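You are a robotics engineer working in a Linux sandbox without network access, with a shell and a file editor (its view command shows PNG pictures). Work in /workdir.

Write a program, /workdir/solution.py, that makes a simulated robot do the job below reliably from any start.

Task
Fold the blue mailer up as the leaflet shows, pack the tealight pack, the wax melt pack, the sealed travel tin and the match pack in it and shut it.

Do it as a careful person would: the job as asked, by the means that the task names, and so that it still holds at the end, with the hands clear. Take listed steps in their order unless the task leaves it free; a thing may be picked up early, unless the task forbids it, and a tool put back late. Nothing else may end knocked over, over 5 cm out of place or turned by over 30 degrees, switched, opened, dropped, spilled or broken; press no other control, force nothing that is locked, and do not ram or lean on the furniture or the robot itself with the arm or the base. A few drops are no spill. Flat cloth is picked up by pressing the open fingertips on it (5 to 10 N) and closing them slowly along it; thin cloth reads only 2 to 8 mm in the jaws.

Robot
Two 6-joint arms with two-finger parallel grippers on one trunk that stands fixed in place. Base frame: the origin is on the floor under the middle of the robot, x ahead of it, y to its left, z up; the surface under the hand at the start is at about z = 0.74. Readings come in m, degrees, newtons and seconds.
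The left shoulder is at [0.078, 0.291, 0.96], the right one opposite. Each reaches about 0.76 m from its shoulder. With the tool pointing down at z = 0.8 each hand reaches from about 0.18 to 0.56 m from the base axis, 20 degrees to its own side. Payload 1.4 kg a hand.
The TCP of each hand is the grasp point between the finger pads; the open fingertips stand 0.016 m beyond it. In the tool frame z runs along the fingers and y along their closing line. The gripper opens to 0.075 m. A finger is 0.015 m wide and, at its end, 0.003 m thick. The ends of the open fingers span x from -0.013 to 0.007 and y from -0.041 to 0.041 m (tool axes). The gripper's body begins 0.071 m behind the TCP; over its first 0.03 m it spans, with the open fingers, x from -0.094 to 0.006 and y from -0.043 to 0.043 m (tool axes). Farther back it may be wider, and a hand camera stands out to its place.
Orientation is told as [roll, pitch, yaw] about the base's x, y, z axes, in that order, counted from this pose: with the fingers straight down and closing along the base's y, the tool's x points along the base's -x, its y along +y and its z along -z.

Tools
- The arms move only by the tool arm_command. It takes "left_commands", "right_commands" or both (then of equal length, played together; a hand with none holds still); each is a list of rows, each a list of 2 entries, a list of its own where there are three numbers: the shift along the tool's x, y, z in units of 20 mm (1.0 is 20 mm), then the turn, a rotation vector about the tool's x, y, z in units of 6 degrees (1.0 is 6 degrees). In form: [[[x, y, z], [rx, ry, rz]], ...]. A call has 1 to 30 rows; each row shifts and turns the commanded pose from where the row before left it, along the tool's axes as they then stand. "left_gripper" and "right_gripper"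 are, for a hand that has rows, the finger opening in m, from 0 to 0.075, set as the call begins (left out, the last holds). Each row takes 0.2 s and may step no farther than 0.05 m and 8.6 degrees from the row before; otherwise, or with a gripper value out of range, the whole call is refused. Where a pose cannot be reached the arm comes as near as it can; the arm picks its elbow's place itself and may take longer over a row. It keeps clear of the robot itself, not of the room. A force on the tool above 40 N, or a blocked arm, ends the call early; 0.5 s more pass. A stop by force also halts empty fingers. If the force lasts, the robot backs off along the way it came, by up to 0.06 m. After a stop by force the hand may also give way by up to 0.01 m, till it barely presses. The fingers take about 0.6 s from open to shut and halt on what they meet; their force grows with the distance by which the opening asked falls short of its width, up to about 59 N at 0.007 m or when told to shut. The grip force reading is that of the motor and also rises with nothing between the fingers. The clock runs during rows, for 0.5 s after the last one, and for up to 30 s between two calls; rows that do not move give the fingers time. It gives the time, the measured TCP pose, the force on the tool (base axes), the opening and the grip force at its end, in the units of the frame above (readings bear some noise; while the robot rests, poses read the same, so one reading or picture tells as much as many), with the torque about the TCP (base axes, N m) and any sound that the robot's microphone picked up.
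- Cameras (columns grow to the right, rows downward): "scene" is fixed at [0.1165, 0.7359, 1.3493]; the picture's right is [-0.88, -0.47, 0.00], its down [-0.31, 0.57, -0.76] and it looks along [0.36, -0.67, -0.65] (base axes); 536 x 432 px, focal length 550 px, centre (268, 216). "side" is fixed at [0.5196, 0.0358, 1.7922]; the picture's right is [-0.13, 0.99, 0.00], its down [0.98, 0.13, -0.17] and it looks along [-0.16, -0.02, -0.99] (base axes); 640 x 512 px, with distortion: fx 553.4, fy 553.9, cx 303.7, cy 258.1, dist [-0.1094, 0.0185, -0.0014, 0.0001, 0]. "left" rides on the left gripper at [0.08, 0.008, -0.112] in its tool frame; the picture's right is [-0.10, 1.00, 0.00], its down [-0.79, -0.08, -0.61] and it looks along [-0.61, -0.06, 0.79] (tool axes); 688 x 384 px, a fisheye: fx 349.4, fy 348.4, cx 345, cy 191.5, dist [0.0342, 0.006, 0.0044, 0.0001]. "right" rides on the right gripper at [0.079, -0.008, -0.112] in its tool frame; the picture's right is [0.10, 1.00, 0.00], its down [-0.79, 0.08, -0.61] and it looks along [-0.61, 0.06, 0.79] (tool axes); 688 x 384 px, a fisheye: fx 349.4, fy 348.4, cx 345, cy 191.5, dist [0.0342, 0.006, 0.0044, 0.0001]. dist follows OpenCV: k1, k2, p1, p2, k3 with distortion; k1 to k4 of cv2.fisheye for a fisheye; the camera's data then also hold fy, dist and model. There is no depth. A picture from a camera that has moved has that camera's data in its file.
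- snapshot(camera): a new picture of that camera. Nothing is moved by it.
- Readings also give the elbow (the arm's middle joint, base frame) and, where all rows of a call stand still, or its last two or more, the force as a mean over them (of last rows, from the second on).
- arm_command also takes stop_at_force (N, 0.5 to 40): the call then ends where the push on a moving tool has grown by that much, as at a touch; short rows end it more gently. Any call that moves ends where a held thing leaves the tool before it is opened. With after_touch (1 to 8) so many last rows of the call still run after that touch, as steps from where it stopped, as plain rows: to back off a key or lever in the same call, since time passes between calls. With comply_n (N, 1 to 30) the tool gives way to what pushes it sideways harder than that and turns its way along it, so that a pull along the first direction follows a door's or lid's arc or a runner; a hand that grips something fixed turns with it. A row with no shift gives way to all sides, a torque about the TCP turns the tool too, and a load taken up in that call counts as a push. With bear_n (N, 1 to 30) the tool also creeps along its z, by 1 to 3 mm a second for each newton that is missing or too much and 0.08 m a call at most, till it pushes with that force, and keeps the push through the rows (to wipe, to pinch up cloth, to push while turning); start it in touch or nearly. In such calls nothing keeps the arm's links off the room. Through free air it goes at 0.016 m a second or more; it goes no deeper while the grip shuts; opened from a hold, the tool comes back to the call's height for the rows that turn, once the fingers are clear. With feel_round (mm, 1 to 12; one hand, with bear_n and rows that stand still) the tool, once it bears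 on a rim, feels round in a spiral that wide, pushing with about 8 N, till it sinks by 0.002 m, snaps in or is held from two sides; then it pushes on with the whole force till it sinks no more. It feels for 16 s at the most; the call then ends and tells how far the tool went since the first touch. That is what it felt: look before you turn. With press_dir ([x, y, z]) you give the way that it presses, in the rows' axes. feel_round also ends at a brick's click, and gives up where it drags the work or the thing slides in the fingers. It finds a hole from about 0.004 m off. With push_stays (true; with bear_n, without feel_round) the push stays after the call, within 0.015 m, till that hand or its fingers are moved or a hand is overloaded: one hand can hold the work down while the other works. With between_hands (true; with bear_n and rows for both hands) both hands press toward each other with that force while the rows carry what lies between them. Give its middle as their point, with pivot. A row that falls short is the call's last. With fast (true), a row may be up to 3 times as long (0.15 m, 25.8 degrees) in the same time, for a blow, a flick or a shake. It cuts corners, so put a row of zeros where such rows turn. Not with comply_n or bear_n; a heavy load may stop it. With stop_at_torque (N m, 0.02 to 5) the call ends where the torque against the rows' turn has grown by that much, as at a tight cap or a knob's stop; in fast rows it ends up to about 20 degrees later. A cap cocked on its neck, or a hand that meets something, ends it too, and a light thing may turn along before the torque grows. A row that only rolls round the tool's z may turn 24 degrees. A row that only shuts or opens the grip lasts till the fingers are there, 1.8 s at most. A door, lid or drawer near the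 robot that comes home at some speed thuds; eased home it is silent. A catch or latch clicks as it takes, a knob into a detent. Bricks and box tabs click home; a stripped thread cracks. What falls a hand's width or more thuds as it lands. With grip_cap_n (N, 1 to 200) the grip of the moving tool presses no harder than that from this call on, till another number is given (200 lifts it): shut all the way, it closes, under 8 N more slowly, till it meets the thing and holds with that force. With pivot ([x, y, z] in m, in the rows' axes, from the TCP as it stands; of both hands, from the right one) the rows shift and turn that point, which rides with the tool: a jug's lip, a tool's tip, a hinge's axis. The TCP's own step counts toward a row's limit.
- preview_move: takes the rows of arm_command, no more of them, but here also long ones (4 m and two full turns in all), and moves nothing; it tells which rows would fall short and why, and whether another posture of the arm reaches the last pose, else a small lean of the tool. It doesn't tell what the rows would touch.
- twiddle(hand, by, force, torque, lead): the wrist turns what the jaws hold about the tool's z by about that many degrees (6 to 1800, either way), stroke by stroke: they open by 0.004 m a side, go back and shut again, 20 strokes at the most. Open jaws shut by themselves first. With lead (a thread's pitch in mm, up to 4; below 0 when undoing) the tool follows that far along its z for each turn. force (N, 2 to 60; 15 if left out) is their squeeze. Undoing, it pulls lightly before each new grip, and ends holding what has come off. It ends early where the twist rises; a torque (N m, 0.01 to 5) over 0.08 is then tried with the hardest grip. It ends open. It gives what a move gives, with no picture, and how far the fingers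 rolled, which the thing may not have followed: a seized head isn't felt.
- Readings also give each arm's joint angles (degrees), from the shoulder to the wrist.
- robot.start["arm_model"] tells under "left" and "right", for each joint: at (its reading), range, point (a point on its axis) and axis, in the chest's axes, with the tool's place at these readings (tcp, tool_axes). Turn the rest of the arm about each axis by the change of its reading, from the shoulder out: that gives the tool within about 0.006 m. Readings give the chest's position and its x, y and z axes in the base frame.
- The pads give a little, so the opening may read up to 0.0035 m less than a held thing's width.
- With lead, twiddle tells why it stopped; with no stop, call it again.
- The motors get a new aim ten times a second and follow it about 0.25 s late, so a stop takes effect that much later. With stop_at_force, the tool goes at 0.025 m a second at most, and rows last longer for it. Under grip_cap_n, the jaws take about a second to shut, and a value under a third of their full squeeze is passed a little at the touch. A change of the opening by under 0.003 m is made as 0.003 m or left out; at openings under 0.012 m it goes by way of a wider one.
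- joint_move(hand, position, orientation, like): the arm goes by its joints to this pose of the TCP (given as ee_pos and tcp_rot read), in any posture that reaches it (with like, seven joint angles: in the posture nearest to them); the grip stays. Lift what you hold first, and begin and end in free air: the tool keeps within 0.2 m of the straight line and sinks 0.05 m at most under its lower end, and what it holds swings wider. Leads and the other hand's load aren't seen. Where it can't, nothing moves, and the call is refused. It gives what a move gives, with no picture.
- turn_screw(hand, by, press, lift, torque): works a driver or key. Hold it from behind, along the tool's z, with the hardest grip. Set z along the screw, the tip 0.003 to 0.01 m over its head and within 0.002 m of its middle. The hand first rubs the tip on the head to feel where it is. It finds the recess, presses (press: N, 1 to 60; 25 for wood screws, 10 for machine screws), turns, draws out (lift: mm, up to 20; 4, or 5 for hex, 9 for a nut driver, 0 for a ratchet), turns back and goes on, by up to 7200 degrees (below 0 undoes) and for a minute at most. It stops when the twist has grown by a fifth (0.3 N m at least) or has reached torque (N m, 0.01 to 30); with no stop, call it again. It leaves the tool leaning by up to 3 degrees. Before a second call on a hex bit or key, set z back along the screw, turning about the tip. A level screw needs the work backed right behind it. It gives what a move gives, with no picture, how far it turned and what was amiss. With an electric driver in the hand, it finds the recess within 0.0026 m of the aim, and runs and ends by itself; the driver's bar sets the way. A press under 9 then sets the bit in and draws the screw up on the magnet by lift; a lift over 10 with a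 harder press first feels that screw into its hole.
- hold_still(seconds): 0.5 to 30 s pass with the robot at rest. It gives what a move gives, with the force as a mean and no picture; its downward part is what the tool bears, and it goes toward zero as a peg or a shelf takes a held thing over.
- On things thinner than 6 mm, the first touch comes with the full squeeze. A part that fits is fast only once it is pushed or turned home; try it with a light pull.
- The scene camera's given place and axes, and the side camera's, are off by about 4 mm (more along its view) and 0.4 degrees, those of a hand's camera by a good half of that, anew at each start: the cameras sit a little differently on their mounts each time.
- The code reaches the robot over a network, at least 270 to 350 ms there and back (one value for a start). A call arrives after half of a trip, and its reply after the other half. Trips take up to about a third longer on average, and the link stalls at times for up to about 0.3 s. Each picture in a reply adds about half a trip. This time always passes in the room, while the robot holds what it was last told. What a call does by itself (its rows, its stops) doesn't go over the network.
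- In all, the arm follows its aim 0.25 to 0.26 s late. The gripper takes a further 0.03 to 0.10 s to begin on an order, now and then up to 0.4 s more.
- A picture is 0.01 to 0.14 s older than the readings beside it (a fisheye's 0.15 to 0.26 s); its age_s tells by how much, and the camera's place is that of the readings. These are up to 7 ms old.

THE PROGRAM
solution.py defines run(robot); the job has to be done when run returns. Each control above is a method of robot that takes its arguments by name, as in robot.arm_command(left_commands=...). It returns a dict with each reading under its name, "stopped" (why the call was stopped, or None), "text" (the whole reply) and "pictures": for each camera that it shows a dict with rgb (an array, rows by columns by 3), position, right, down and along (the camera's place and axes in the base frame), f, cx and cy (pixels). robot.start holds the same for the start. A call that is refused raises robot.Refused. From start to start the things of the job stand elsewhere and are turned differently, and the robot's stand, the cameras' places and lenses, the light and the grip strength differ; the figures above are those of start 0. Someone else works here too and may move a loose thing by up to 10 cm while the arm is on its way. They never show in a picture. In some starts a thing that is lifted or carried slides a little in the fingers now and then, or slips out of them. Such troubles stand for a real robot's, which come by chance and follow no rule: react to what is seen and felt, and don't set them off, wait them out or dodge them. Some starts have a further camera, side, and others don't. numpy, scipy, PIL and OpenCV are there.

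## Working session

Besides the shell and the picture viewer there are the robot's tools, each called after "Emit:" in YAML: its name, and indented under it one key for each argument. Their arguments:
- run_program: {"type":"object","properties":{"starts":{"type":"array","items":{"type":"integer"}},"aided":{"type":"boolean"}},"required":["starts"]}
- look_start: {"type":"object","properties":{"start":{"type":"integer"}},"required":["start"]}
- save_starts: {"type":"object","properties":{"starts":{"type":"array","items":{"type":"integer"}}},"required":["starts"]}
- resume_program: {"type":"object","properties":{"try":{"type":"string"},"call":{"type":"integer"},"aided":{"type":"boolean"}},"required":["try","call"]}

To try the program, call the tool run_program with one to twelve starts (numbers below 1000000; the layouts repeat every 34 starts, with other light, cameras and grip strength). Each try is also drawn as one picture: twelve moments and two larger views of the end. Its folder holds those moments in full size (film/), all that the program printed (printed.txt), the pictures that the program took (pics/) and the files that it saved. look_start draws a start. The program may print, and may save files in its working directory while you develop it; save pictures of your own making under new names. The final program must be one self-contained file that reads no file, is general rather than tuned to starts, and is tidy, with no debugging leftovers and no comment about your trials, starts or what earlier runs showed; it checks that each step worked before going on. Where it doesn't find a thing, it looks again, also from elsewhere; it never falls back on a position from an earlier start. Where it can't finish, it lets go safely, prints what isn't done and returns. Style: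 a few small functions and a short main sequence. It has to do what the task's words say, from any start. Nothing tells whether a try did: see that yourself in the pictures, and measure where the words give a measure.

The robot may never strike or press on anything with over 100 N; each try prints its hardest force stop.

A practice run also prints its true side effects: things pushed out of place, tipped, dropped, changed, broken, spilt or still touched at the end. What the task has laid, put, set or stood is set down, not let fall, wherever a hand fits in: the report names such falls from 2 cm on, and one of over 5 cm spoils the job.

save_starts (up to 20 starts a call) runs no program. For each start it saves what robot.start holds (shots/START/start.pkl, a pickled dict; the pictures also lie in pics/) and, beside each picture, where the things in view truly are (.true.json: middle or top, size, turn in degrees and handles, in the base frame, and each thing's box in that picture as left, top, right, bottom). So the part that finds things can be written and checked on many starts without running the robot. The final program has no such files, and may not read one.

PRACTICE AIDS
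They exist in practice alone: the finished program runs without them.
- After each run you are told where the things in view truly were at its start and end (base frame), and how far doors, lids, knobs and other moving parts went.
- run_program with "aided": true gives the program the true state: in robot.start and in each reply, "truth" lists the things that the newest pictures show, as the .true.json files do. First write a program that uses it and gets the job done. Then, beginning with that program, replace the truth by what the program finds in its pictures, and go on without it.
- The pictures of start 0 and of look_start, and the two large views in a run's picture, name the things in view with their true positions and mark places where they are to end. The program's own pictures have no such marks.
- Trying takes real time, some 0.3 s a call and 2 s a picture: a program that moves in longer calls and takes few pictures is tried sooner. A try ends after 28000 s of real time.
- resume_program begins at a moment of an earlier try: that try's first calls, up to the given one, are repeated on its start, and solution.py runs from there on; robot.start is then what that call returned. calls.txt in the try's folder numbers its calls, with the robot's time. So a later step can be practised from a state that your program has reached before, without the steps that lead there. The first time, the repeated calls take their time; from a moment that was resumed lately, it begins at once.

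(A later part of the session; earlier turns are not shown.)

```bash
cd /workdir; cat src/pack.py src/lid.py src/main.py src/dev.py; cat tools/mk.sh; tail -5 solution.py
```

```text
from sides import *

BERTHS = {'tealight pack': (31, -19, 4), 'wax melt pack': (33, 31, -15), TIN: (44, -18, 4), 'match pack': (42, 33, -15)}


def in_mailer(job, name):
    """Whether the hand's camera shows the item's colour on the mailer's floor."""
    pic = job.rig.view(NAME[SIDE[name]])[1](job.belief.x)
    floor = np.array([(x, y, 15) for x in range(-76, 77, 4) for y in range(-52, 57, 4)]) / 1000
    return sample(item_mask(pic['rgb'], name), project(pic, apply(job.belief.place(), floor))[None]).sum() > 20


def gate(job, height):
    return job.spot((175, -35, height), aim(90, 0, -8))


def lower_into_mailer(job, name):
    """Lowers the held item near the middle, then takes it to its berth with the hand leant away from the wall."""
    x, y, lean = BERTHS[name]
    for _ in range(3):
        job.work([job.spot((x - 14, y * 0.4, 85), aim(90, 0, -8))])
        job.look(0.006, (NAME[job.worker], 'scene'))
        job.work([job.spot((x - 14, y * 0.4, 34), aim(90, 0, min(lean, 0)))], step=0.012)
        if job.feel(job.worker)[0][2] < 46:
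            floor = 6 + ITEMS[name][1] / 2 * np.sin(np.radians(abs(lean)))
            job.work([job.spot((x, y, floor + 22), aim(90, 0, lean))], step=0.008)
            set_down(job, name, job.spot((x, y, floor), aim(90, 0, lean))[0])
            job.work([job.spot((x, y * 0.7, 45), aim(90, 0, lean)), job.spot((x, y * 0.4, 85), aim(90, 0, -8))], step=0.012)
            return
        x -= 8
    raise Failed('the %s catches on a wall' % name)


def pack_item(job, name):
    if pick(job, name, upright=True) is None:
        if grasp_of(job, name, job.items[name], True) is None:
            put_aside(job, name, work_space(job))
        return False
    job.work([raised(job.rig.hands[job.worker].true(), 40)])
    job.fly({job.worker: gate(job, 45)[0]})
    job.work([gate(job, 85)])
    if holds(job, name):
        lower_into_mailer(job, name)
    job.rig.send({}, grip={job.worker: 75}, wait=2, grip_cap_n=200)
    done = in_mailer(job, name)
    job.work([gate(job, 85)], **TRAVEL)
    if not done:
        seek_items(job, [name])
    return done


def pack_items(job):
    for name in ITEMS:
        job.sides(SIDE[name])
        for _ in range(4):
            if name not in job.packed:
                job.park(job.helper)
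                if pack_item(job, name):
                    job.packed.add(name)
                    job.items[name] = job.belief.get('place')
        if name not in job.packed:
            raise Failed('the %s does not get into the mailer' % name)
    job.park()
    job.look(0.008)
from pack import *

SIDE_ON = 70


def clamp_lid(job):
    """The helping hand takes the lid and its flat wing from the side."""
    axes = aim(-90, -SIDE_ON, 0)
    job.help([job.spot(job.on_panel('lid', (-67, 150, 1)) - 85 * axes[:, 2], axes)], grip=50, **TRAVEL)
    job.look(0.008)
    job.help([job.spot(job.on_panel('lid', (-67, 150, 1)), axes)])
    job.expect(lid=0)
    job.holding, job.braced = job.spot(job.on_panel('lid', (-67, 150, 1)), axes), True
    job.help([job.holding], grip=0, wait=3)
    job.bear(7)


def swing(job, arc, force, end, stride=20):
    """Sweeps a flap of the lid round with the front finger."""
    job.work([arc.spot(-38, shift=(60, -10, 5))], grip=62, **TRAVEL)
    job.look()
    job.work([arc.spot(-38), arc.spot(-20)])
    job.sweep(arc, -15, end, force, stride=stride)


def release(job, arc, start, rest):
    job.work([arc.spot(start)], grip=62, wait=1)
    job.work([arc.spot(a) for a in np.linspace(start, rest - 12, 4)[1:]] + [arc.spot(rest - 12, shift=-70 * arc.axes[:, 2])], step=0.015)
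    job.expect(10, **{arc.crease: rest})
    job.look()


def fold_tuck(job):
    arc = Arc(job, 'tuck', (35, 270, -1), aim(90, 58, 0), pad=(6, 31))
    swing(job, arc, 5, 110, 15)
    release(job, arc, 100, 62)


def fold_wing(job):
    """Sweeps a wing round and squeezes it onto the lid."""
    arc = Arc(job, 'wing', (118, 164, -2), aim(90, SIDE_ON, 0), pad=31)
    swing(job, arc, 3.5, 130)
    job.work([job.spot(arc.at(132) * (1, 0, 1) + (0, 57, 0), arc.axes)], grip=0, wait=3)
    release(job, arc, 135, 90)


def take_tuck(job):
    """The working hand takes the tuck flap, and the hand that held the lid becomes the worker."""
    clamp, job.holding = job.holding[0], None
    job.sides(job.helper)
    axes = turn(X, job.angle('tuck')) @ aim(-90, -40, 0)
    point = job.on_panel('tuck', (15, 250, 1))
    job.help([job.spot(point - 70 * axes[:, 2] - side * X, axes) for side in (100, 0)], grip=36, **TRAVEL)
    job.help([job.spot(point, axes)], step=0.015)
    job.help([job.spot(point, axes)], grip=0, wait=3)
    job.work([clamp], grip=62, wait=2)
    job.work([clamp @ pose(-0.085 * Z)])
    job.holding = job.spot(point, axes)
    job.bear(7)


def fold_flaps(job):
    job.sides('R')
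    clamp_lid(job)
    fold_tuck(job)
    fold_wing(job)
    take_tuck(job)
    fold_wing(job)
    T, job.holding, job.braced = job.holding[0], None, False
    job.help([T], step=0.012)
    job.help([T], grip=36, wait=2)
    job.help([T @ pose(-0.07 * Z), job.spot((-200, -40, 170), aim(-60, -30, 0))], deg=8)


def shut_lid(job):
    """Brings the lid down with its tuck flap wedged between the open jaws, then presses it home."""
    axes, opening = aim(90, 35, 0), 45

    def wedge(lid, tuck, back=0, down=0, above=0):
        front = job.on_panel('tuck', (0, 268, -1), lid=lid, tuck=tuck)
        return job.spot(front + above * Z, turn(X, max(0, lid + tuck / 2 - 90)) @ axes, (4, opening / 2), (0, back, -down))

    def top(lid, down=0, above=0):
        return job.spot(job.on_panel('lid', (0, 195, -1), lid=lid) + above * Z, axes, (4, -32), -down * Z)
    job.work([job.spot((150, 30, 210), aim(90, 45, 0)), wedge(job.angle('lid'), job.angle('tuck'), above=28)], grip=opening, **TRAVEL)
    job.look()
    lid, tuck = job.angle('lid'), job.angle('tuck')
    job.work([wedge(lid, tuck, above=10), wedge(lid, tuck, 0, 1), wedge(lid + 5, 85, 0, 4), wedge(15, 108, 1.5, 5)], step=0.008)
    for stage in ((30, 110, 1, 4.5), (45, 110, 0, 3.5), (56, 110, 0, 3), (64, 110, 0, 3), (71, 108, 0, 3)):
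        job.work([wedge(*stage)], step=0.006)
    job.work([top(72, 3)], grip=64, step=0.008)
    job.work([top(80, 3), top(90, 4), top(90, 12)], step=0.008, wait=10)
    job.work([top(90), top(80), top(60), top(60, 0, 80)], step=0.008)
    job.expect(12, lid=88, tuck=90, wingL=90, wingR=90)
    job.park()
    job.look(0.008, ('left', 'right', *job.rig.fixed))
    if job.angle('lid') < 80:
        raise Failed('the lid does not stay shut')
from lid import *

STEPS = survey, lay_out, raise_back, raise_front, face_robot, fold_ears, fold_sides, pack_items, fold_flaps, shut_lid


def run(robot):
    job = Job(Rig(robot))
    for k, step in enumerate(STEPS):
        try:
            step(job)
        except (Failed, robot.Refused) as why:
            job.withdraw()
            print('Stopped: %s. Not done: %s.' % (why, ', '.join(s.__name__.replace('_', ' ') for s in STEPS[k:])))
            return
    job.park()
from main import *
import pickle, time, sys, traceback, glob
np.set_printoptions(precision=4, suppress=True, linewidth=200)
SHORT = {'front wall': 'front', 'back wall': 'back', 'lid': 'lid', 'tuck flap': 'tuck'}
for _s, _n in (('L', 'left'), ('R', 'right')):
    for _k, _v in {'front ear': 'fear', 'back ear': 'bear', 'outer wall': 'outer', 'wall top': 'top', 'inner wall': 'inner', 'lid wing': 'wing'}.items():
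        SHORT[_n + ' ' + _k] = _v + _s
class DEV:
    n = 0; calls = 0; truth = {}; fresh = {}; seen = {}; job = None; file = None; matched = 0; stop = None; resume = None; start = None; peeks = (); experiment = None; call = None; retry = False; cams = ('scene',)
def caller():
    f, o = sys._getframe(1), []
    while f:
        n = f.f_code.co_name
        if n not in ('work', 'help', 'move', 'send', 'play', 'run', 'dev_run', 'go', '<listcomp>', '<lambda>', 'view', 'arm_command', 'snapshot', 'look', 'joint_move', 'odd') and not n.startswith('dev_'):
            o.append(n)
        f = f.f_back
        if len(o) == 2 or f is None or f.f_code.co_name == 'dev_run': break
    return '/'.join(o[::-1])
def log(*a):
    print('%6.1f c%d' % (DEV.job.rig.last['clock'] if DEV.job else 0, DEV.calls), *a, file=DEV.file, flush=True)
class Spy:
    def __init__(s, robot): s.robot, s.start, s.Refused = robot, robot.start, robot.Refused
    def odd(s, r):
        DEV.calls += 1
        odd = [l for l in r['text'].split('\n') if not l.startswith(('clock', 'left_', 'right_', 'chest', 'stopped')) and 'joints allow' not in l]
        if odd or r['stopped']: log('!!', caller(), r['stopped'] or '', *odd)
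        return r
    def arm_command(s, **k): return s.odd(s.robot.arm_command(**k))
    def joint_move(s, **k): log('joint_move'); return s.odd(s.robot.joint_move(**k))
    def hold_still(s, **k): return s.odd(s.robot.hold_still(**k))
    def snapshot(s, camera):
        r = s.robot.snapshot(camera=camera); DEV.n += 1; DEV.calls += 1
        now = {t['name']: t for t in r.get('truth') or []}; DEV.truth.update(now); DEV.fresh.update(now)
        pic, rig = r['pictures'][camera], DEV.job.rig
        hand = next((h for h in rig.hands.values() if h.name == camera), None)
        p = hand.view(pic)(rig.belief.x) if hand else pic
        pickle.dump(dict(tag=caller(), cam=camera, pic=dict(p, rgb=cv2.imencode('.png', pic['rgb'][..., ::-1], [cv2.IMWRITE_PNG_COMPRESSION, 1])[1]), raw={k: v for k, v in pic.items() if k != 'rgb'},
                         q=hand and hand.bent(camera_pose(pic) @ np.linalg.inv(hand.mount)), truth=r.get('truth'), true={h: H.true() for h, H in rig.hands.items()},
                         w={h: H.reading('grip_width') for h, H in rig.hands.items()}, x=rig.belief.x.copy(), cov=rig.belief.cov.copy(), clock=rig.last['clock']), open('log_%03d.pkl' % DEV.n, 'wb'))
        return r
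def true_angles(T): return {SHORT[k[12:]]: t['now'] for k, t in T.items() if k[12:] in SHORT and 'now' in t}
def versus(job, everything=False):
    B, T = job.belief, DEV.fresh; DEV.fresh = {}; A, p = true_angles(T), B.get('place')
    o = 'at %.0f %.0f %.0f' % (p[0] * 1000, p[1] * 1000, np.degrees(p[2]))
    if 'blue mailer' in T:
        m = T['blue mailer']; o += ' err %.0f %.0f %.0f' % (*(p[:2] - m['centre'][:2]) * 1000, (np.degrees(p[2]) - m['yaw'] + 180) % 360 - 180) + (' TILT%s' % m['tilt'] if m['tilt'] > 1 else '')
    for f, v in B.angles().items():
        t = A.get(f, v)
        if (f in A or everything > 1) and ((abs(t - v) > 4 and everything != 1) or abs(t - DEV.seen.get(f, 0)) > 2.5 or (everything > 1 and abs(t) > 2)):
            o += ' %s=%.0f(%s)' % (f, v, '%.0f' % t if f in A else '?'); DEV.seen[f] = t
    return o
def wrap(owner, name, after):
    plain = owner[name] if isinstance(owner, dict) else getattr(owner, name)
    def dev_hook(*a, **k):
        t = time.process_time(); r = plain(*a, **k); after(r, time.process_time() - t, *a, **k); return r
    if isinstance(owner, dict): owner[name] = dev_hook
    else: setattr(owner, name, dev_hook)
def dev_update(r, t, B, views, *a):
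    DEV.matched = r
    if caller().split('/')[-1] in ('calibrate', 'seek_mailer'): log('#%d' % DEV.n, caller(), 'n%d ag%.2f' % (r, B.agreement(views)), versus(DEV.job))
def dev_look(r, t, job, *a, **k): log('#%d LOOK' % DEV.n, caller(), 'n%d ag%.2f' % (DEV.matched, job.belief.agreement(r)), versus(job), '%.1fs' % t)
def dev_move(r, t, rig, **k):
    job, o = DEV.job, ''
    for h in 'LR':
        if h in k:
            p, F = job.feel(h); g = k[h][-1] if isinstance(k[h], list) else k[h]; g = g[0] if isinstance(g, tuple) else g
            e = np.linalg.inv(job.frame())[:3, :3] @ (apply(rig.hands[h].true(), TIP) - apply(g, TIP)) * 1000
            o += ' | %s %.0f %.0f %.0f e %.0f %.0f %.0f F %.1f %.1f %.1f w%.1f' % (h, *p, *e, *F, rig.hands[h].opening())
    log(' ', caller(), o); save_state(job, None)
    if caller().split('/')[-1] in DEV.peeks: peek(job, cams=DEV.cams)
def dev_note(r, t, job, views, names, *a):
    o = ''
    for n in names:
        T = DEV.fresh.get(n); p = job.items.get(n)
        o += ' | %s ' % n[:6] + ('%.0f %.0f %.0f' % (p[0] * 1000, p[1] * 1000, np.degrees(p[2])) if n in r else 'unseen')
        if T: o += ' err %.0f %.0f %.0f' % (*(p[:2] - T['centre'][:2]) * 1000, (np.degrees(p[2]) - T['yaw'] + 90) % 180 - 90) if n in r else ' (in view at %s)' % T['centre']
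    DEV.fresh = {}; log('#%d ITEM' % DEV.n, caller(), o)
def dev_felt(r, t, arc, near): log('    felt %s %.0f>%.1f T%.1f' % (arc.crease, near, *r))
def dev_pause(r, t, rig, s):
    if 'pause' in DEV.peeks: peek(DEV.job, 'paused', DEV.cams)
wrap(Rig, 'pause', dev_pause); wrap(Belief, 'update', dev_update); wrap(Job, 'look', dev_look); wrap(Rig, 'move', dev_move); wrap(globals(), 'note_items', dev_note); wrap(Arc, 'felt', dev_felt)
def peek(job, tag='', cams=('scene', 'left', 'right')):
    for c in cams: job.rig.view(c)
    o = versus(job, 2 if tag in ('end', 'failed') else 1); log('#%d PEEK' % DEV.n, tag, o); return o
def save_state(job, k):
    rig = job.rig
    S = dict(k=k, clock=rig.last['clock'], calls=DEV.calls, x=rig.belief.x, cov=rig.belief.cov, fixed=rig.fixed, job={a: b for a, b in job.__dict__.items() if a not in ('rig', 'belief', 'room')}, room=job.room and job.room.__dict__,
             ee=np.r_[rig.last['left_ee_pos'], rig.last['right_ee_pos']], H={h: (H.cmd, H.mount, H.shift, H.kin.__dict__) for h, H in rig.hands.items()})
    if k: pickle.dump(S, open('state_%s_c%d.pkl' % (k, DEV.calls), 'wb'))
    else:
        with open('states.pkl', 'ab') as f: pickle.dump(S, f)
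def stream(f):
    with open(f, 'rb') as f:
        while f.peek(1): yield pickle.load(f)
def load_state(robot):
    ee = np.r_[robot.start['left_ee_pos'], robot.start['right_ee_pos']]
    files = glob.glob('/workdir/runs/%s*/%s' % (DEV.resume or '', 'states.pkl' if DEV.experiment else 'state_*_c*.pkl'))
    S = min((S for f in files for S in stream(f)), key=lambda S: abs(S['clock'] - robot.start['clock']) * 0.0002 + abs(ee - S['ee']).sum() if DEV.call is None else abs(S['calls'] - DEV.call))
    rig = Rig.__new__(Rig); rig.robot, rig.last, rig.belief, rig.fixed, rig.clicks, rig.hands = robot, robot.start, Belief(), S['fixed'], 0, {}
    rig.belief.x, rig.belief.cov = S['x'], S['cov']
    for h, (cmd, mount, shift, kin) in S['H'].items():
        H = rig.hands[h] = Hand.__new__(Hand); H.rig, H.name, H.cmd, H.mount, H.shift = rig, NAME[h], cmd, mount, shift
        H.kin = Kin.__new__(Kin); H.kin.__dict__.update(kin)
    job = Job(rig); job.__dict__.update(S['job']); job.room = Room.__new__(Room); job.room.__dict__.update(S['room']); DEV.calls = S['calls']
    print('resumed', S['k'], S['calls'], 'clock', S['clock'], robot.start['clock'], 'ee off %.4f' % abs(ee - S['ee']).max())
    return job, S['k'] and [s.__name__ for s in STEPS].index(S['k'])
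def dev_run(robot):
    DEV.file = open('log.txt', 'w'); robot = Spy(robot)
    job, first = load_state(robot) if robot.start['clock'] > 1 else (Job(Rig(robot)), 0)
    DEV.job = job; steps = [DEV.experiment] if DEV.experiment else STEPS[first:]
    for step in steps:
        if step in STEPS[1:]: save_state(job, step.__name__)
        log('=====', step.__name__)
        try:
            attempt(job, step) if DEV.retry else step(job)
        except (Failed, robot.Refused) as why:
            log('FAILED', why); print('FAILED in', step.__name__, 'at', job.rig.last['clock'], str(why)[:90]); peek(job, 'failed'); return
        except Exception:
            print(traceback.format_exc()[-900:]); log(traceback.format_exc()); return
        if step.__name__ == DEV.stop: break
    if step in STEPS[:-1]: save_state(job, STEPS[STEPS.index(step) + 1].__name__)
    print('END', job.rig.last['clock']); peek(job, 'end')
    if step is STEPS[-1]: job.park()
run = dev_run
#!/bin/bash
# usage: mk.sh [dev ['python lines']]  -> concatenates the sources into solution.py
cd /workdir; : > solution.py
for f in base blank see rig fold items turn walls sides pack lid main $1; do [ -f src/$f.py ] && { grep -v '^from [a-z0-9_]* import \*' src/$f.py >> solution.py; echo >> solution.py; }; done
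[ -n "$2" ] && echo "$2" >> solution.py
python3 - <<'P'
import re
s=re.sub(r'\n{4,}','\n\n\n',open('solution.py').read()).rstrip()+'\n'
open('solution.py','w').write(s); compile(s,'solution.py','exec')
P
    print('END', job.rig.last['clock']); peek(job, 'end')
    if step is STEPS[-1]: job.park()
run = dev_run

DEV.resume="059_start7"; DEV.stop="fold_sides"; DEV.peeks=("latch_side",)
```

```bash
cd /workdir; cat src/see.py src/items.py
```

```text
from base import *
from blank import *

SLOTS = [[(sx * 84, sy * 18.5), (sx * 84, sy * 43.5), (sx * 89, sy * 43.5), (sx * 89, sy * 18.5)][::sx * sy] for sx in (-1, 1) for sy in (-1, 1)]


def edge_samples(spacing=4.0):
    """Points along every panel's outline: panel number, point, direction of the edge."""
    rows = []
    for k, (name, panel) in enumerate(PANELS.items()):
        for outline in [panel[3]] + (SLOTS if name == 'base' else []):
            for a, b in zip(np.array(outline, float), np.roll(outline, -1, 0)):
                n = int(np.linalg.norm(b - a) / spacing)
                rows += [[k, *(a + (b - a) * (i + 0.5) / n) / 1000, CARD / 2, *unit(b - a), 0] for i in range(n)]
    rows = np.array(rows)
    return rows[:, 0].astype(int), rows[:, 1:4], rows[:, 4:]


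def rim_samples():
    """The corners of every panel, and enough points between them to follow a fisheye's bend."""
    rows = np.array([[k, *(a + (b - a) * s) / 1000, CARD / 2] for k, panel in enumerate(PANELS.values())
                     for a, b in zip(np.array(panel[3], float), np.roll(panel[3], -1, 0))
                     for s in np.linspace(0, 1, 1 + int(np.linalg.norm(b - a) / 25), endpoint=False)])
    return rows[:, 0].astype(int), rows[:, 1:]


def panel_masks():
    masks = np.zeros((len(PANELS), 900, 900), np.uint8)
    for mask, (name, panel) in zip(masks, PANELS.items()):
        for outline, value in [(panel[3], 1)] + [(s, 0) for s in SLOTS if name == 'base']:
            cv2.fillPoly(mask, [np.int32((np.array(outline) + (225, 140)) * 32)], value, shift=4)
    return masks


EDGE_PANEL, EDGE_POINT, EDGE_ALONG = edge_samples()
RIM_PANEL, RIM_POINT = rim_samples()
COMPASS = np.array([f(np.arange(24) * np.pi / 12) for f in (np.cos, np.sin)])
MASKS = panel_masks()


def cast(frames, origin, rays):
    """For rays from origin: the number of the first panel met (-1: none) and how far along the ray it is."""
    first, depth = np.full(len(rays), -1), np.full(len(rays), np.inf)
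    for k, T in enumerate(frames):
        o, d = T[:3, :3].T @ (origin - T[:3, 3]), rays @ T[:3, :3]
        t = (CARD / 2 - o[2]) / (d[:, 2] + 1e-12)
        cell = np.clip((o[:2] + t[:, None] * d[:, :2] + (0.225, 0.14)) * 2000 + 0.5, 0, 899).astype(int)
        hit = (t > 0) & (t < depth) & (MASKS[k, cell[:, 1], cell[:, 0]] > 0)
        first[hit], depth[hit] = k, t[hit]
    return first, depth


def frames_of(M, angles):
    return np.array([M @ T for T in panel_poses(angles).values()])


def carried(frames, points):
    return np.einsum('nij,nj->ni', frames[:, :3, :3], points) + frames[:, :3, 3]


def camera_pose(pic):
    return pose(pic['position'], Rot.from_matrix(np.array([pic['right'], pic['down'], pic['along']]).T).as_matrix())


def posed(pic, C):
    return dict(pic, position=C[:3, 3], right=C[:3, 0], down=C[:3, 1], along=C[:3, 2])


def sample(image, uv):
    uv = uv.astype(np.float32)
    return cv2.remap(image, uv[..., 0], uv[..., 1], cv2.INTER_LINEAR, borderMode=cv2.BORDER_REPLICATE)


def blueness(rgb):
    rgb = rgb.astype(np.float32)
    return (rgb[..., 2] - rgb[..., 0]) / (rgb[..., 2] + rgb[..., 0] + 12)


def find_edges(pic, frames, reach):
    """Seeks the blank's visible outline in a picture, up to reach pixels from where the model puts it."""
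    F, eye = frames[EDGE_PANEL], np.asarray(pic['position'])
    P, along, normal = carried(F, EDGE_POINT), carried(F, EDGE_ALONG) - F[:, :3, 3], F[:, :3, 2]
    out = np.cross(P - eye, along)
    out *= (np.sign(np.sum(out * np.cross(along, normal), 1)) / (np.linalg.norm(out, axis=1) + 1e-12))[:, None]
    face = np.sign(np.sum(out * normal, 1))[:, None] * CARD / 2
    own, near = cast(frames, eye, P - 0.0012 * out - eye)
    behind, _ = cast(frames, eye, P + 0.002 * out - eye)
    P = P + face * normal
    uv = project(pic, P)
    t = project(pic, P + 0.001 * along) - uv
    n = np.c_[t[:, 1], -t[:, 0]] / (np.linalg.norm(t, axis=1, keepdims=True) + 1e-9)
    n *= np.sign(np.sum(n * (project(pic, P + 0.001 * out) - uv), 1))[:, None]
    h, w = pic['rgb'].shape[:2]
    ok = (own == EDGE_PANEL) & (behind < 0) & (uv > 3).all(1) & (uv < (w - 4, h - 4)).all(1) & ((P - eye) @ pic['along'] > 0.02)
    if ok.sum() < 5:
        return None
    i = np.flatnonzero(ok)
    s = np.arange(-reach - 3, reach + 3.1, 0.5)
    side = np.c_[n[i, 1], -n[i, 0]][:, None]
    line = uv[i, None] + s[None, :, None] * n[i, None]
    rgb = sum(sample(pic['rgb'], line + d * side).astype(np.float32) for d in (-1, 0, 1)) / 3
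    blue, red = blueness(rgb), rgb[..., 0]
    fall = (blue[:, 2:-10] - blue[:, 10:-2]) * (blue[:, :-12] > 0.06) * (blue[:, 12:] < -0.03) * (red[:, 12:] > 50)
    j = np.argmax(fall * np.exp(-0.25 * (s[6:-6] / reach) ** 2), 1)
    rows = np.arange(len(i))[:, None]
    window = (rgb[..., 0] - 0.5 * rgb[..., 2])[rows, j[:, None] + np.arange(13)]
    low, high = window[:, :6].min(1, keepdims=True), window[:, 7:].max(1, keepdims=True)
    rise = np.clip((window - low) / (high - low + 1e-6), 0, 1)
    rise[np.arange(13) < np.argmin(window[:, :6], 1)[:, None]] = 0
    rise[np.arange(13) > 7 + np.argmax(window[:, 7:], 1)[:, None]] = 1
    offset = s[6 + j] + 3.25 - 0.5 * rise.sum(1)
    good = fall[rows[:, 0], j] > 0.12
    i, offset = i[good], offset[good]
    return dict(panel=EDGE_PANEL[i], point=EDGE_POINT[i] + face[i] * [0, 0, 1], uv=uv[i] + offset[:, None] * n[i], normal=n[i], sought=int(ok.sum()))


def edge_misfit(pic, frames, e):
    return np.sum((project(pic, carried(frames[e['panel']], e['point'])) - e['uv']) * e['normal'], 1)


def twist(x):
    return pose(x[:3], cv2.Rodrigues(x[3:6])[0])


def find_tip(pic, guess):
    """The pixel of the dark fingertip's apex near guess, or None."""
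    u, v = np.int32(guess) - (24, 22)
    light = cv2.resize(pic['rgb'][v:v + 50, u:u + 48].max(2).astype(np.float32), None, fx=4, fy=4, interpolation=cv2.INTER_CUBIC)
    finger, ground = np.percentile(light[150:], 15), np.median(light[:30])
    if ground < 1.5 * finger + 10:
        return None
    _, labels = cv2.connectedComponents(np.uint8(light < (finger + ground) / 2))
    rows, cols = np.nonzero(labels == np.argmax(np.bincount(labels[-1], minlength=2)[1:]) + 1)
    if len(rows) < 800 or rows.min() < 8:
        return None
    top = rows < rows.min() + 10
    return np.array([u + (cols[top].mean() + 0.5) / 4 - 0.5, v + rows.min() / 4 - 0.5])


def tints(rgb):
    """Each pixel's redness and blueness, counted from the table's."""
    light = np.log(cv2.GaussianBlur(rgb, (3, 3), 0).astype(np.float32) + 6)
    red, blue = light[..., 0] - light[..., 1], light[..., 2] - light[..., 1]
    wood = (rgb.max(2) > 70) & (abs(red - 0.1) < 0.17) & (abs(blue + 0.21) < 0.12)
    if wood.sum() < 500:
        return red - 0.09, blue + 0.19
    return red - np.median(red[wood]), blue - np.median(blue[wood])


def card_map(pic):
    """At a third of the size: 1 where a picture shows blue card, -1 where it shows the table, 0 where there is no telling."""
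    rgb = pic['rgb']
    red, blue = tints(rgb)
    other = np.float32((rgb.max(2) > 75) & (blue - red < 0.12) & (blue > -0.17) & (abs(red - 0.07) < 0.17))
    for finger in pic.get('fingers', ()):
        cv2.fillConvexPoly(other, cv2.convexHull(np.int32(finger)), 0)
    card = (red < -0.2) & (blue > 0.22) & (rgb.max(2) > 25)
    return cv2.resize(card - other, (rgb.shape[1] // 3, rgb.shape[0] // 3), interpolation=cv2.INTER_AREA)


def cover(pic, shown, frames):
    """How much blue card the model's silhouette covers in a picture, less all else that it covers."""
    mask = np.zeros(shown.shape, np.uint8)
    uv = np.int32(np.clip((project(pic, carried(frames[RIM_PANEL], RIM_POINT)) - 1) / 3, -900, 900) * 16)
    for outline in np.split(uv, np.flatnonzero(np.diff(RIM_PANEL)) + 1):
        cv2.fillPoly(mask, [outline], 1, shift=4)
    return float(shown[mask > 0].sum())


def climb(score, start, steps, halvings=3):
    """Pattern search for the highest score."""
    best, top = np.array(start, float), score(start)
    for level in range(halvings):
        for _ in range(12):
            before = top
            for step in np.vstack([np.diag(steps), -np.diag(steps)]) / 2 ** level:
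                value = score(best + step)
                if value > top:
                    best, top = best + step, value
            if top == before:
                break
    return top, best


def on_table(pic, uv, z=TABLE):
    """The point at height z that a pixel shows."""
    ahead = np.asarray(pic['position']) + np.asarray(pic['along']) * min(0.5, (pic['position'][2] - z) / max(0.2, -pic['along'][2]))
    return least_squares(lambda p: project(pic, [*p, z]) - uv, ahead[:2], x_scale=0.01, max_nfev=30).x


def find_mailer(pics, angles):
    """The mailer's place, sought over the whole table."""
    maps = [card_map(pic) for pic in pics]
    grid = np.array([(x, y, TABLE) for x in np.arange(0.14, 0.72, 0.01) for y in np.arange(-0.45, 0.46, 0.01)])
    blue = sum(cv2.remap(m, *np.float32((project(pic, grid) - 1) / 3).T[:, None], cv2.INTER_LINEAR)[0] for pic, m in zip(pics, maps)) > 0.5
    if blue.sum() < 120:
        return None
    shape = frames_of(np.eye(4), angles)
    centre = carried(shape[RIM_PANEL], RIM_POINT).mean(0) * (1, 1, 0)

    def score(p):
        frames = lying(p) @ pose(-centre) @ shape
        return sum(cover(pic, m, frames) for pic, m in zip(pics, maps))
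    middle = np.median(grid[blue, :2], 0)
    seeds = [climb(score, [*middle, yaw], (0.02, 0.02, 0.15), 1) for yaw in np.arange(12) * np.pi / 6]
    best = climb(score, max(seeds, key=lambda s: s[0])[1], (0.01, 0.01, 0.06))[1]
    return np.array([*apply(lying(best), -centre)[:2], best[2]])


def item_mask(rgb, name):
    red, blue = tints(rgb)
    mask = {'tealight pack': lambda: (red + 1.2 * np.maximum(blue, 0) < -0.1) & (blue > -0.55),
            'wax melt pack': lambda: (blue > 0.21) & (red > -0.025) & (red < 0.35),
            'sealed travel tin': lambda: (blue < -0.17) & (red > -0.1) & (red < 0.14 - 0.2 * blue),
            'match pack': lambda: red > 0.24 - 0.3 * np.minimum(blue, 0)}[name]() & (rgb.max(2) > 25)
    if name == TIN:
        gleam = (rgb[..., :2].min(2) > 240) & (cv2.dilate(np.uint8(mask), np.ones((25, 25))) > 0)
        mask |= gleam & (np.median(rgb[..., 1]) < 205)
    return cv2.morphologyEx(cv2.medianBlur(np.uint8(mask), 3), cv2.MORPH_CLOSE, np.ones((3, 3)))


def item_points(name):
    length, width, height = ITEMS[name]
    if name == TIN:
        rim = COMPASS.T * width / 2
    else:
        rim = np.array([(x * length / 2, y * width / 2) for x in (-1, 0, 1) for y in (-1, 0, 1)])
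    return np.array([(*p, z) for p in rim for z in (0, height)]) / 1000


def lying(place, z=TABLE):
    return pose([place[0], place[1], z], turn([0, 0, 1], np.degrees(place[2])))


def lightness(pic, name, T):
    """How light a pack's top is against the table round it; cups of the same tint are darker."""
    top = np.array([(x, y, 1) for x in np.linspace(-0.35, 0.35, 7) for y in np.linspace(-0.3, 0.3, 5)]) * ITEMS[name] / 1000
    ring = np.c_[COMPASS.T * 0.06, np.zeros(24)]
    top, ring = (sample(pic['rgb'], project(pic, apply(T, P))[None])[0].max(1) for P in (top, ring))
    return np.percentile(top, 60) / (np.percentile(ring, 60) + 1)


def find_item(pic, name, known=None, floor=TABLE):
    """Fits an item's outline to each patch of its colour. Gives (misfit, place) for each, the best first.
    Only near its known place may it be dark, as in the hand's shadow."""
    count, labels, stats, centres = cv2.connectedComponentsWithStats(item_mask(pic['rgb'], name))
    points, found = item_points(name), []
    for k in sorted(range(1, count), key=lambda k: -stats[k, 4])[:6]:
        centre = on_table(pic, centres[k], floor + 0.012)
        if stats[k, 4] < 50 or not (0.1 < centre[0] < 0.85 and abs(centre[1]) < 0.65):
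            continue
        seen = (np.argwhere(labels == k)[:, ::-1] @ COMPASS).max(0) + 0.3

        def misfit(place):
            return (project(pic, apply(lying(place, floor), points)) @ COMPASS).max(0) - seen
        size = np.mean(seen + np.roll(seen, 12))
        fits = [least_squares(misfit, [*centre, yaw], x_scale=(0.01, 0.01, 0.3), loss='soft_l1', max_nfev=20) for yaw in (0.1, 1.1, 2.1)[:1 if name == TIN else 3]]
        fit = min(fits, key=lambda f: f.cost)
        if name == TIN or (known is not None and np.linalg.norm(fit.x[:2] - known[:2]) < 0.04) or lightness(pic, name, lying(fit.x, floor)) > 0.93:
            found.append((max(0, np.mean(abs(fit.fun)) - 0.3) / size, fit.x))
    return sorted(found, key=lambda f: f[0])
from fold import *

SIDE = {'tealight pack': 'L', 'wax melt pack': 'L', TIN: 'R', 'match pack': 'R'}
LOOKOUTS = (0.29, 0.28, 2), (0.45, 0.27, -5), (0.33, 0.42, 4), (0.26, 0.16, 14), (0.5, 0.4, -14), (0.42, 0.1, -10)
SOFT_GRIP = 12


def note_items(job, views, names, limit=0.04):
    """Notes where those of the items lie that show clearly. Gives their names."""
    pics, seen = [view(job.belief.x) for _, view in views], []
    for name in names:
        fits = [fit for pic in pics for fit in find_item(pic, name, job.items.get(name))]
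        if fits and min(fit[0] for fit in fits) < limit:
            job.items[name] = min(fits, key=lambda fit: fit[0])[1]
            seen.append(name)
    return seen


def seek_items(job, names):
    """Looks for the items from one lookout after another."""
    missing = list(names)
    for x, y, pitch in LOOKOUTS:
        sides = sorted({SIDE[name] for name in missing})
        goals = {s: pose([x, -SIGN[s] * y, 0.93], turn(Y, pitch) @ DOWN) for s in sides}
        if job.clearances(goals.values()).min() < 0.025:
            continue
        job.fly(goals, 75)
        for side in sides:
            seen = note_items(job, [job.rig.view(NAME[side])], [name for name in missing if SIDE[name] == side])
            missing = [name for name in missing if name not in seen]
        if not missing:
            return
    seen = note_items(job, [job.rig.view(camera) for camera in (*job.rig.fixed, 'left', 'right')], missing, 0.07)
    if len(seen) < len(missing):
        raise Failed('the %s is nowhere to be seen' % next(name for name in missing if name not in seen))


def grasp_of(job, name, place, upright=False, margin=0.005):
    """The plainest pose, with the width between the jaws, in which a hand can close round an item; or None."""
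    side, (length, width, _) = SIDE[name], ITEMS[name]
    skews = (0, 30, -30, 60, -60, 90) if name == TIN else (0,) if upright else (0, 15, -15, 28, -28) + (90, 75, 105) * (length < 60)
    leans = [(0, 0)] if upright else [(a, b) for a in (0, -12, 12, -24, 24, -36, -45) for b in (0, -9, 9)]
    options = [(skew, *lean) for skew in skews for lean in leans]
    options.sort(key=lambda o: abs(o[1]) + 3 * abs(o[2]) + (name != TIN) * 1.5 * min(abs(o[0]), 10 + abs(o[0] - 90)))
    for skew, lean, tilt in options:
        spin = (SIGN[side] * np.degrees(place[2] * (name != TIN)) + 30 * (name == TIN) + skew + 60) % 180 - 60
        R = turn(Z, SIGN[side] * spin) @ turn(Y, lean) @ turn(X, tilt) @ DOWN
        T = pose(np.array([*place[:2], TABLE + 0.011 + 0.0004 * abs(tilt)]) - 0.008 * R[:, 2], R)
        way = T, T @ pose(-0.07 * Z)
        if job.room.admits(T) and all(map(job.rig.hands[side].reaches, way)) and job.clearances(way).min() > margin:
            return T, length if skew > 60 else width / np.cos(np.radians(skew * (name != TIN)))


def come_over(job, name, upright):
    """Brings a hand over an item till its camera shows it lying under the jaws. Gives the grasp."""
    side = SIDE[name]
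    for _ in range(6):
        before = job.items[name]
        grasp = grasp_of(job, name, before, upright)
        if grasp is None:
            return None
        job.fly({side: grasp[0] @ pose(-0.07 * Z)}, 75)
        if not note_items(job, [job.rig.view(NAME[side])], [name], 0.05):
            seek_items(job, [name])
        elif np.linalg.norm(job.items[name][:2] - before[:2]) < 0.02:
            return grasp_of(job, name, job.items[name], upright)
    raise Failed('the %s does not come into view under the hand' % name)


def pick(job, name, upright=False):
    """Takes an item with a light grip. Gives its pose in the hand, or None if it is not held."""
    side, grasp = SIDE[name], come_over(job, name, upright)
    if grasp is None:
        return None
    T, width = grasp
    job.rig.move(**{side: [T @ pose(-0.03 * Z), T]}, grip={side: min(75, width + 26)}, step=0.015, wait=1)
    job.rig.move(**{side: T}, grip={side: 0}, grip_cap_n=SOFT_GRIP, wait=7)
    held = np.linalg.inv(job.rig.hands[side].true()) @ lying(job.items[name])
    held[1, 3] = -0.0105 * held[1, 2]
    if holds(job, name):
        return held
    job.rig.move(**{side: T}, grip={side: 75}, grip_cap_n=200, wait=2)
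    job.rig.move(**{side: T @ pose(-0.07 * Z)})


def holds(job, name):
    return ITEMS[name][1] - 6 < job.rig.hands[SIDE[name]].opening() < 62


def set_down(job, name, T):
    """Lowers the held item till it stands, and opens the jaws a little."""
    side = SIDE[name]
    job.rig.move(**{side: [raised(T, 8), (T, -2.5 * Z, T[:3, 3])]}, step=0.008, wait=1)
    job.rig.move(**{side: T}, grip={side: min(75, max(job.rig.hands[side].opening(), ITEMS[name][1] - 2) + 9)}, grip_cap_n=200, wait=3)


def footprint(name, place):
    return apply(lying(place), item_points(name))[::2, :2]


def gap(points, others):
    return np.linalg.norm(points[:, None] - others[None], axis=2).min()


def free_spots(job, name, busy):
    """Places for an item, clear of the busy points and of the other items, the handiest first."""
    room, side = job.room, -SIGN[SIDE[name]]
    edge = room.left if side > 0 else room.right
    others = np.vstack([footprint(other, place) for other, place in job.items.items() if other != name])
    spots = [np.array([x, edge - side * inward, yaw]) for x in np.arange(max(0.27, room.near + 0.045), 0.6, 0.02)
             for inward in np.arange(0, 0.16, 0.02) for yaw in (0, 0.5, -0.5, 1.0, -1.0, 1.57)]
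    for spot in sorted(spots, key=lambda p: np.hypot(p[0] - 0.43, p[1] - side * 0.33) + 0.02 * abs(p[2])):
        outline = footprint(name, spot)
        if gap(outline, others) > 0.035 and not in_the_way(outline, busy) and grasp_of(job, name, spot, True, 0.03):
            yield spot


def in_the_way(outline, busy):
    return (np.linalg.norm(outline[:, None] - busy[None, :, :2], axis=2) < busy[:, 2]).any()


def put_aside(job, name, busy):
    """Moves an item to a free spot on its side of the table."""
    side = SIDE[name]
    if next(free_spots(job, name, busy), None) is None:
        return
    held = pick(job, name)
    if held is None:
        return
    hand = job.rig.hands[side]
    start = hand.true()
    goals = (lying(spot + [0, 0, half]) @ np.linalg.inv(held) for spot in free_spots(job, name, busy) for half in (0, np.pi))
    goal = next((T for T in goals if -60 < spin_of(side, T) < 120 and hand.reaches(T) and hand.reaches(raised(T, 40))), start)
    job.rig.move(**{side: raised(start, 40)})
    job.fly({side: raised(goal, 40)})
    if holds(job, name):
        job.items[name] = place_of(goal @ held)
        set_down(job, name, goal)
    job.rig.move(**{side: goal @ pose(-0.07 * Z)}, grip_cap_n=200)
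    job.rig.send({}, grip={side: 75}, wait=2)
    if not note_items(job, [job.rig.view(NAME[side])], [name], 0.05):
        seek_items(job, [name])


def spin_of(side, T):
    """How far a hand's camera is turned from the robot toward that hand's own side."""
    return SIGN[side] * np.degrees(np.arctan2(-T[0, 1], T[1, 1]))


def place_of(T):
    return np.array([T[0, 3], T[1, 3], np.arctan2(T[1, 0], T[0, 0])])


def clear_table(job, busy):
    """Puts aside the items that lie in the way; busy holds discs (x, y, radius)."""
    for _ in range(3):
        for name in sorted(ITEMS, key=lambda name: -abs(job.items[name][1])):
            if in_the_way(footprint(name, job.items[name]), busy):
                put_aside(job, name, busy)
                job.park(SIDE[name])
```

Emit:
resume_program:
  try: "059_start7"
  call: 240
  aided: true

```text
start 7: the program ran to its end; ended at 559 s after 102 calls; force stops 0; side effects: none; picture: runs/060_start7/film.png
truly, at the start (base frame, m): blue mailer middle [0.429, 0.11, 0.741], turned -119.0 degrees; tealight pack middle [0.348, 0.393, 0.749], turned -66.0 degrees; blue mailer inside top [0.433, 0.108, 0.743], turned -119.0 degrees; wax melt pack middle [0.631, 0.334, 0.749], turned -49.0 degrees; sealed travel tin middle [0.519, -0.223, 0.75], turned 86.0 degrees; match pack middle [0.7, -0.176, 0.748], turned -47.0 degrees; blue mailer left front ear middle [0.409, 0.254, 0.741], turned to -0.0 degrees (shut 90.0, open 0.0); blue mailer front wall middle [0.352, 0.153, 0.741], turned to 0.0 degrees (shut 90.0, open 0.0); blue mailer left outer wall middle [0.488, 0.218, 0.741], turned to -0.0 degrees (shut 90.0, open 0.0); blue mailer left wall top middle [0.503, 0.246, 0.741], turned to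 0.0 degrees (shut 90.0, open 0.0); blue mailer left inner wall middle [0.519, 0.274, 0.741], turned to 0.0 degrees (shut 90.0, open 0.0); blue mailer left back ear middle [0.561, 0.171, 0.741], turned to 0.0 degrees (shut 90.0, open 0.0); blue mailer right front ear middle [0.297, 0.05, 0.741], turned to -0.0 degrees (shut 90.0, open 0.0); blue votive cup middle [0.44, -0.46, 0.766], turned -90.0 degrees; blue mailer back wall middle [0.506, 0.068, 0.741], turned to -0.0 degrees (shut 90.0, open 0.0); blue mailer right outer wall middle [0.37, 0.003, 0.741], turned to -0.0 degrees (shut 90.0, open 0.0)
truly, at the end (base frame, m): blue mailer middle [0.431, -0.002, 0.741], turned -90.0 degrees; tealight pack middle [0.348, 0.393, 0.749], turned -66.0 degrees; blue mailer inside top [0.435, -0.002, 0.743], turned -90.0 degrees; wax melt pack middle [0.631, 0.334, 0.749], turned -49.0 degrees; sealed travel tin middle [0.439, -0.307, 0.75], turned 73.0 degrees; match pack middle [0.7, -0.176, 0.748], turned -47.0 degrees; blue mailer left wall top middle [0.431, 0.088, 0.8], turned to 80.3 degrees (shut 90.0, open 0.0); blue mailer right wall top middle [0.431, -0.092, 0.8], turned to 80.4 degrees (shut 90.0, open 0.0); blue mailer right front ear middle [0.398, -0.092, 0.769], turned to 89.5 degrees (shut 90.0, open 0.0); blue mailer left lid wing middle [0.498, 0.102, 0.858], turned to 0.0 degrees (shut 90.0, open 0.0); blue mailer front wall middle [0.372, -0.002, 0.77], turned to 90.0 degrees (shut 90.0, open 0.0); blue mailer right inner wall middle [0.431, -0.088, 0.772], turned to 98.8 degrees (shut 90.0, open 0.0); blue mailer left outer wall middle [0.431, 0.092, 0.771], turned to 89.6 degrees (shut 90.0, open 0.0); blue mailer left inner wall middle [0.431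, 0.085, 0.772], turned to 98.9 degrees (shut 90.0, open 0.0); blue mailer left front ear middle [0.399, 0.088, 0.769], turned to 89.5 degrees (shut 90.0, open 0.0); blue mailer right outer wall middle [0.431, -0.095, 0.771], turned to 89.6 degrees (shut 90.0, open 0.0)
truly, parts that move: blue mailer left front ear turns from 90 (shut) to 0 (open) degrees: -0 at the start, -23.6 to 166.6 on the way, 89.5 at the end; blue mailer front wall turns from 90 (shut) to 0 (open) degrees: 0 at the start, 0 to 145.1 on the way, 90 at the end; blue mailer left outer wall turns from 90 (shut) to 0 (open) degrees: -0 at the start, -0 to 90.6 on the way, 89.6 at the end; blue mailer left wall top turns from 90 (shut) to 0 (open) degrees: 0 at the start, 0 to 99 on the way, 80.3 at the end; blue mailer left inner wall turns from 90 (shut) to 0 (open) degrees: 0 at the start, 0 to 111.3 on the way, 98.9 at the end; blue mailer left back ear turns from 90 (shut) to 0 (open) degrees: 0 at the start, -31.9 to 172 on the way, 89.5 at the end; blue mailer right front ear turns from 90 (shut) to 0 (open) degrees: -0 at the start, -23.6 to 166.1 on the way, 89.5 at the end; blue mailer back wall turns from 90 (shut) to 0 (open) degrees: -0 at the start, -0 to 147.8 on the way, 88 at the end
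resumed fold_sides 240 clock 405.6 406.9 ee off 0.0005
END 557.0
```

```bash
cd /workdir; cat tools/lg.sh; W=190 tools/lg.sh 060.7 fold_sides 'latch|!!|LOOK|PEEK'
```

```text
#!/bin/bash
# lg.sh RUN.START [from-step] [grep-pattern]: the log without the holder's part
r=${1%%.*}; s=${1#*.}; f=$(ls -d /workdir/runs/$(printf %03d $((10#$r)))_start$s)/log.txt
awk -v k="===== ${2:-}" 'index($0,k){f=1} f' $f | grep -E "${3:-.}" | sed -E 's/^ *([0-9]+)\.[0-9] /\1 /; s/  +/ /g; s/; the commanded pose is now the measured one//; s/ at [-0-9]+ [-0-9]+ [-0-9]+ err/ err/; s/ [0-9.]+s$//; s/ [a-z_]+\// /' | cut -c1-${W:-170}
411 c245 #3 LOOK fold_sides n237 ag0.96 err -8 6 -0 front=90(90) back=80(72) fearL=96(97) bearL=109(100) fearR=95(96)
421 c251 #6 LOOK right_back n484 ag0.97 err -9 6 -0 bearL=109(100) bearR=101(98)
435 c259 #9 LOOK roll_side n286 ag0.97 err -9 5 1 bearL=109(99) outerR=38(39) topR=8(8) innerR=8(7)
448 c264 latch_side | L -47 -59 24 e -2 3 -1 F 1.0 -0.2 -15.4 w2.2 | R 88 -19 11 e 0 -4 -1 F 0.1 1.2 -0.4 w8.3
448 c265 #10 PEEK err -9 4 -0 outerR=38(90) topR=8(68) innerR=8(112) fearR=94(90) bearR=101(90)
450 c266 latch_side | L -47 -59 24 e -2 3 -1 F 1.0 -0.2 -15.5 w2.2 | R 89 -18 11 e -1 -3 -3 F 0.3 0.3 0.9 w14.5
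450 c267 #11 PEEK err -9 4 -0 innerR=8(107)
452 c268 latch_side | L -46 -59 24 e -2 3 -1 F 0.9 -0.2 -15.4 w2.2 | R 89 -19 11 e -1 -4 -3 F 0.4 0.3 1.0 w9.0
452 c269 #12 PEEK err -9 4 -0 innerR=8(110)
456 c270 latch_side | L -46 -59 24 e -2 3 -1 F 0.9 -0.2 -15.4 w2.2 | R 88 -20 9 e -2 -5 -3 F 0.2 0.9 -17.3 w9.0
456 c271 #13 PEEK err -9 4 -0 topR=8(75) innerR=8(105)
460 c272 latch_side | L -46 -59 24 e -2 3 -1 F 0.9 -0.2 -15.4 w2.2 | R 88 -19 10 e -2 -4 -2 F 0.7 0.0 0.5 w9.0
460 c273 #14 PEEK err -9 4 -0
461 c274 latch_side | L -46 -59 24 e -2 3 -1 F 0.9 -0.2 -15.4 w2.0 | R 90 -18 10 e 0 -3 -4 F 0.9 -0.7 2.2 w13.9
461 c275 #15 PEEK err -9 4 -0
463 c276 latch_side | L -46 -59 24 e -2 3 -1 F 0.9 -0.2 -15.4 w2.0 | R 90 -19 10 e -0 -4 -4 F 1.0 -0.5 2.0 w9.4
463 c277 #16 PEEK err -9 4 1 topR=8(78) innerR=8(102)
463 c278 !! latch_side heard: click, click
467 c278 latch_side | L -46 -59 24 e -2 3 -1 F 0.9 -0.2 -15.3 w2.0 | R 88 -22 3 e -2 -7 -9 F 0.9 -0.7 -13.6 w9.4
467 c279 #17 PEEK err -9 5 1 topR=8(80) innerR=8(100)
471 c280 latch_side | L -46 -59 24 e -2 3 -1 F 0.9 -0.2 -15.4 w2.0 | R 90 -20 5 e -0 -5 -7 F 1.5 -1.5 4.1 w9.4
471 c281 #18 PEEK err -9 5 1
473 c282 latch_side | L -46 -59 24 e -2 3 -1 F 0.9 -0.2 -15.4 w2.0 | R 92 -19 8 e 2 -4 -4 F 0.8 -0.2 1.5 w35.4
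473 c283 #19 PEEK err -9 5 1
476 c284 latch_side | L -46 -59 24 e -2 3 -1 F 0.9 -0.2 -15.4 w2.0 | R 122 -15 108 e 2 0 -2 F -0.1 -0.6 1.2 w35.4
476 c285 #20 PEEK err -9 5 1
476 c288 #23 LOOK fold_sides n343 ag0.98 err -9 5 0 bearL=109(99)
489 c296 #26 LOOK pinch n427 ag0.97 err -9 6 0
508 c307 #29 LOOK roll_side n465 ag0.98 err -9 4 -0 outerL=41(41) topL=8(8) innerL=7(7)
521 c312 latch_side | L 91 -13 11 e 3 2 -1 F -0.6 0.3 0.2 w8.5 | R -52 -57 26 e -5 -1 1 F 1.0 1.0 -17.6 w2.2
521 c313 #30 PEEK err -10 5 -0 outerL=41(90) topL=8(69) innerL=7(111) fearL=96(90) bearL=109(90)
523 c314 latch_side | L 90 -13 11 e -0 2 -3 F 0.2 -0.5 2.2 w14.5 | R -52 -57 26 e -5 -1 1 F 1.0 1.0 -17.6 w2.2
523 c315 #31 PEEK err -10 5 -0 innerL=7(105)
525 c316 latch_side | L 91 -13 11 e 1 2 -3 F 0.0 -0.8 2.2 w9.0 | R -52 -57 26 e -5 -1 1 F 1.0 1.0 -17.6 w2.2
525 c317 #32 PEEK err -10 5 -0 innerL=7(111)
529 c318 latch_side | L 91 -14 9 e 1 1 -3 F -0.8 -0.8 -15.8 w9.2 | R -52 -57 26 e -5 -1 1 F 1.1 0.9 -17.6 w2.2
529 c319 #33 PEEK err -10 5 -0 topL=8(78) innerL=7(102)
532 c320 latch_side | L 90 -14 10 e -0 1 -2 F 0.5 -0.6 1.7 w9.0 | R -52 -57 26 e -5 -1 1 F 1.1 1.0 -17.7 w2.2
532 c321 #34 PEEK err -10 5 -0
534 c322 latch_side | L 91 -14 10 e 1 1 -4 F 0.5 -0.6 2.4 w13.9 | R -52 -57 26 e -5 -1 1 F 1.1 1.0 -17.7 w2.2
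534 c323 #35 PEEK err -10 5 -0
536 c324 latch_side | L 91 -14 10 e 1 1 -4 F 0.6 -0.6 2.4 w9.4 | R -52 -57 26 e -5 -1 1 F 1.1 1.0 -17.7 w2.2
536 c325 #36 PEEK err -10 5 -0
536 c326 !! latch_side heard: click, click
540 c326 latch_side | L 90 -17 3 e -0 -2 -9 F 0.1 -1.8 -12.7 w9.4 | R -52 -57 26 e -5 -1 1 F 1.1 0.9 -17.6 w2.2
540 c327 #37 PEEK err -10 5 -0
544 c328 latch_side | L 90 -17 4 e -0 -2 -8 F 1.3 -1.3 4.6 w9.4 | R -52 -57 26 e -5 -1 1 F 1.1 1.0 -17.6 w2.2
544 c329 #38 PEEK err -10 5 -0
546 c330 latch_side | L 91 -16 6 e 1 -1 -6 F 0.9 -0.9 3.7 w35.4 | R -52 -57 26 e -5 -1 1 F 1.1 1.0 -17.6 w2.2
546 c331 #39 PEEK err -10 5 -0 innerL=7(99)
548 c332 latch_side | L 117 -12 107 e -3 3 -3 F 0.8 -1.1 2.6 w35.4 | R -52 -57 26 e -5 -1 1 F 1.1 1.0 -17.6 w2.2
548 c333 #40 PEEK err -10 5 -0
548 c336 #43 LOOK fold_sides n375 ag0.99 err -9 5 -0
557 c342 #46 PEEK end err -7 3 -0 front=90(90) back=89(?) lid=-6(?) outerL=90(90) topL=80(80) innerL=99(99) fearL=90(90) bearL=90(?) outerR=90(90) topR=80(80) innerR=99(99) fearR=90(90) bear
```

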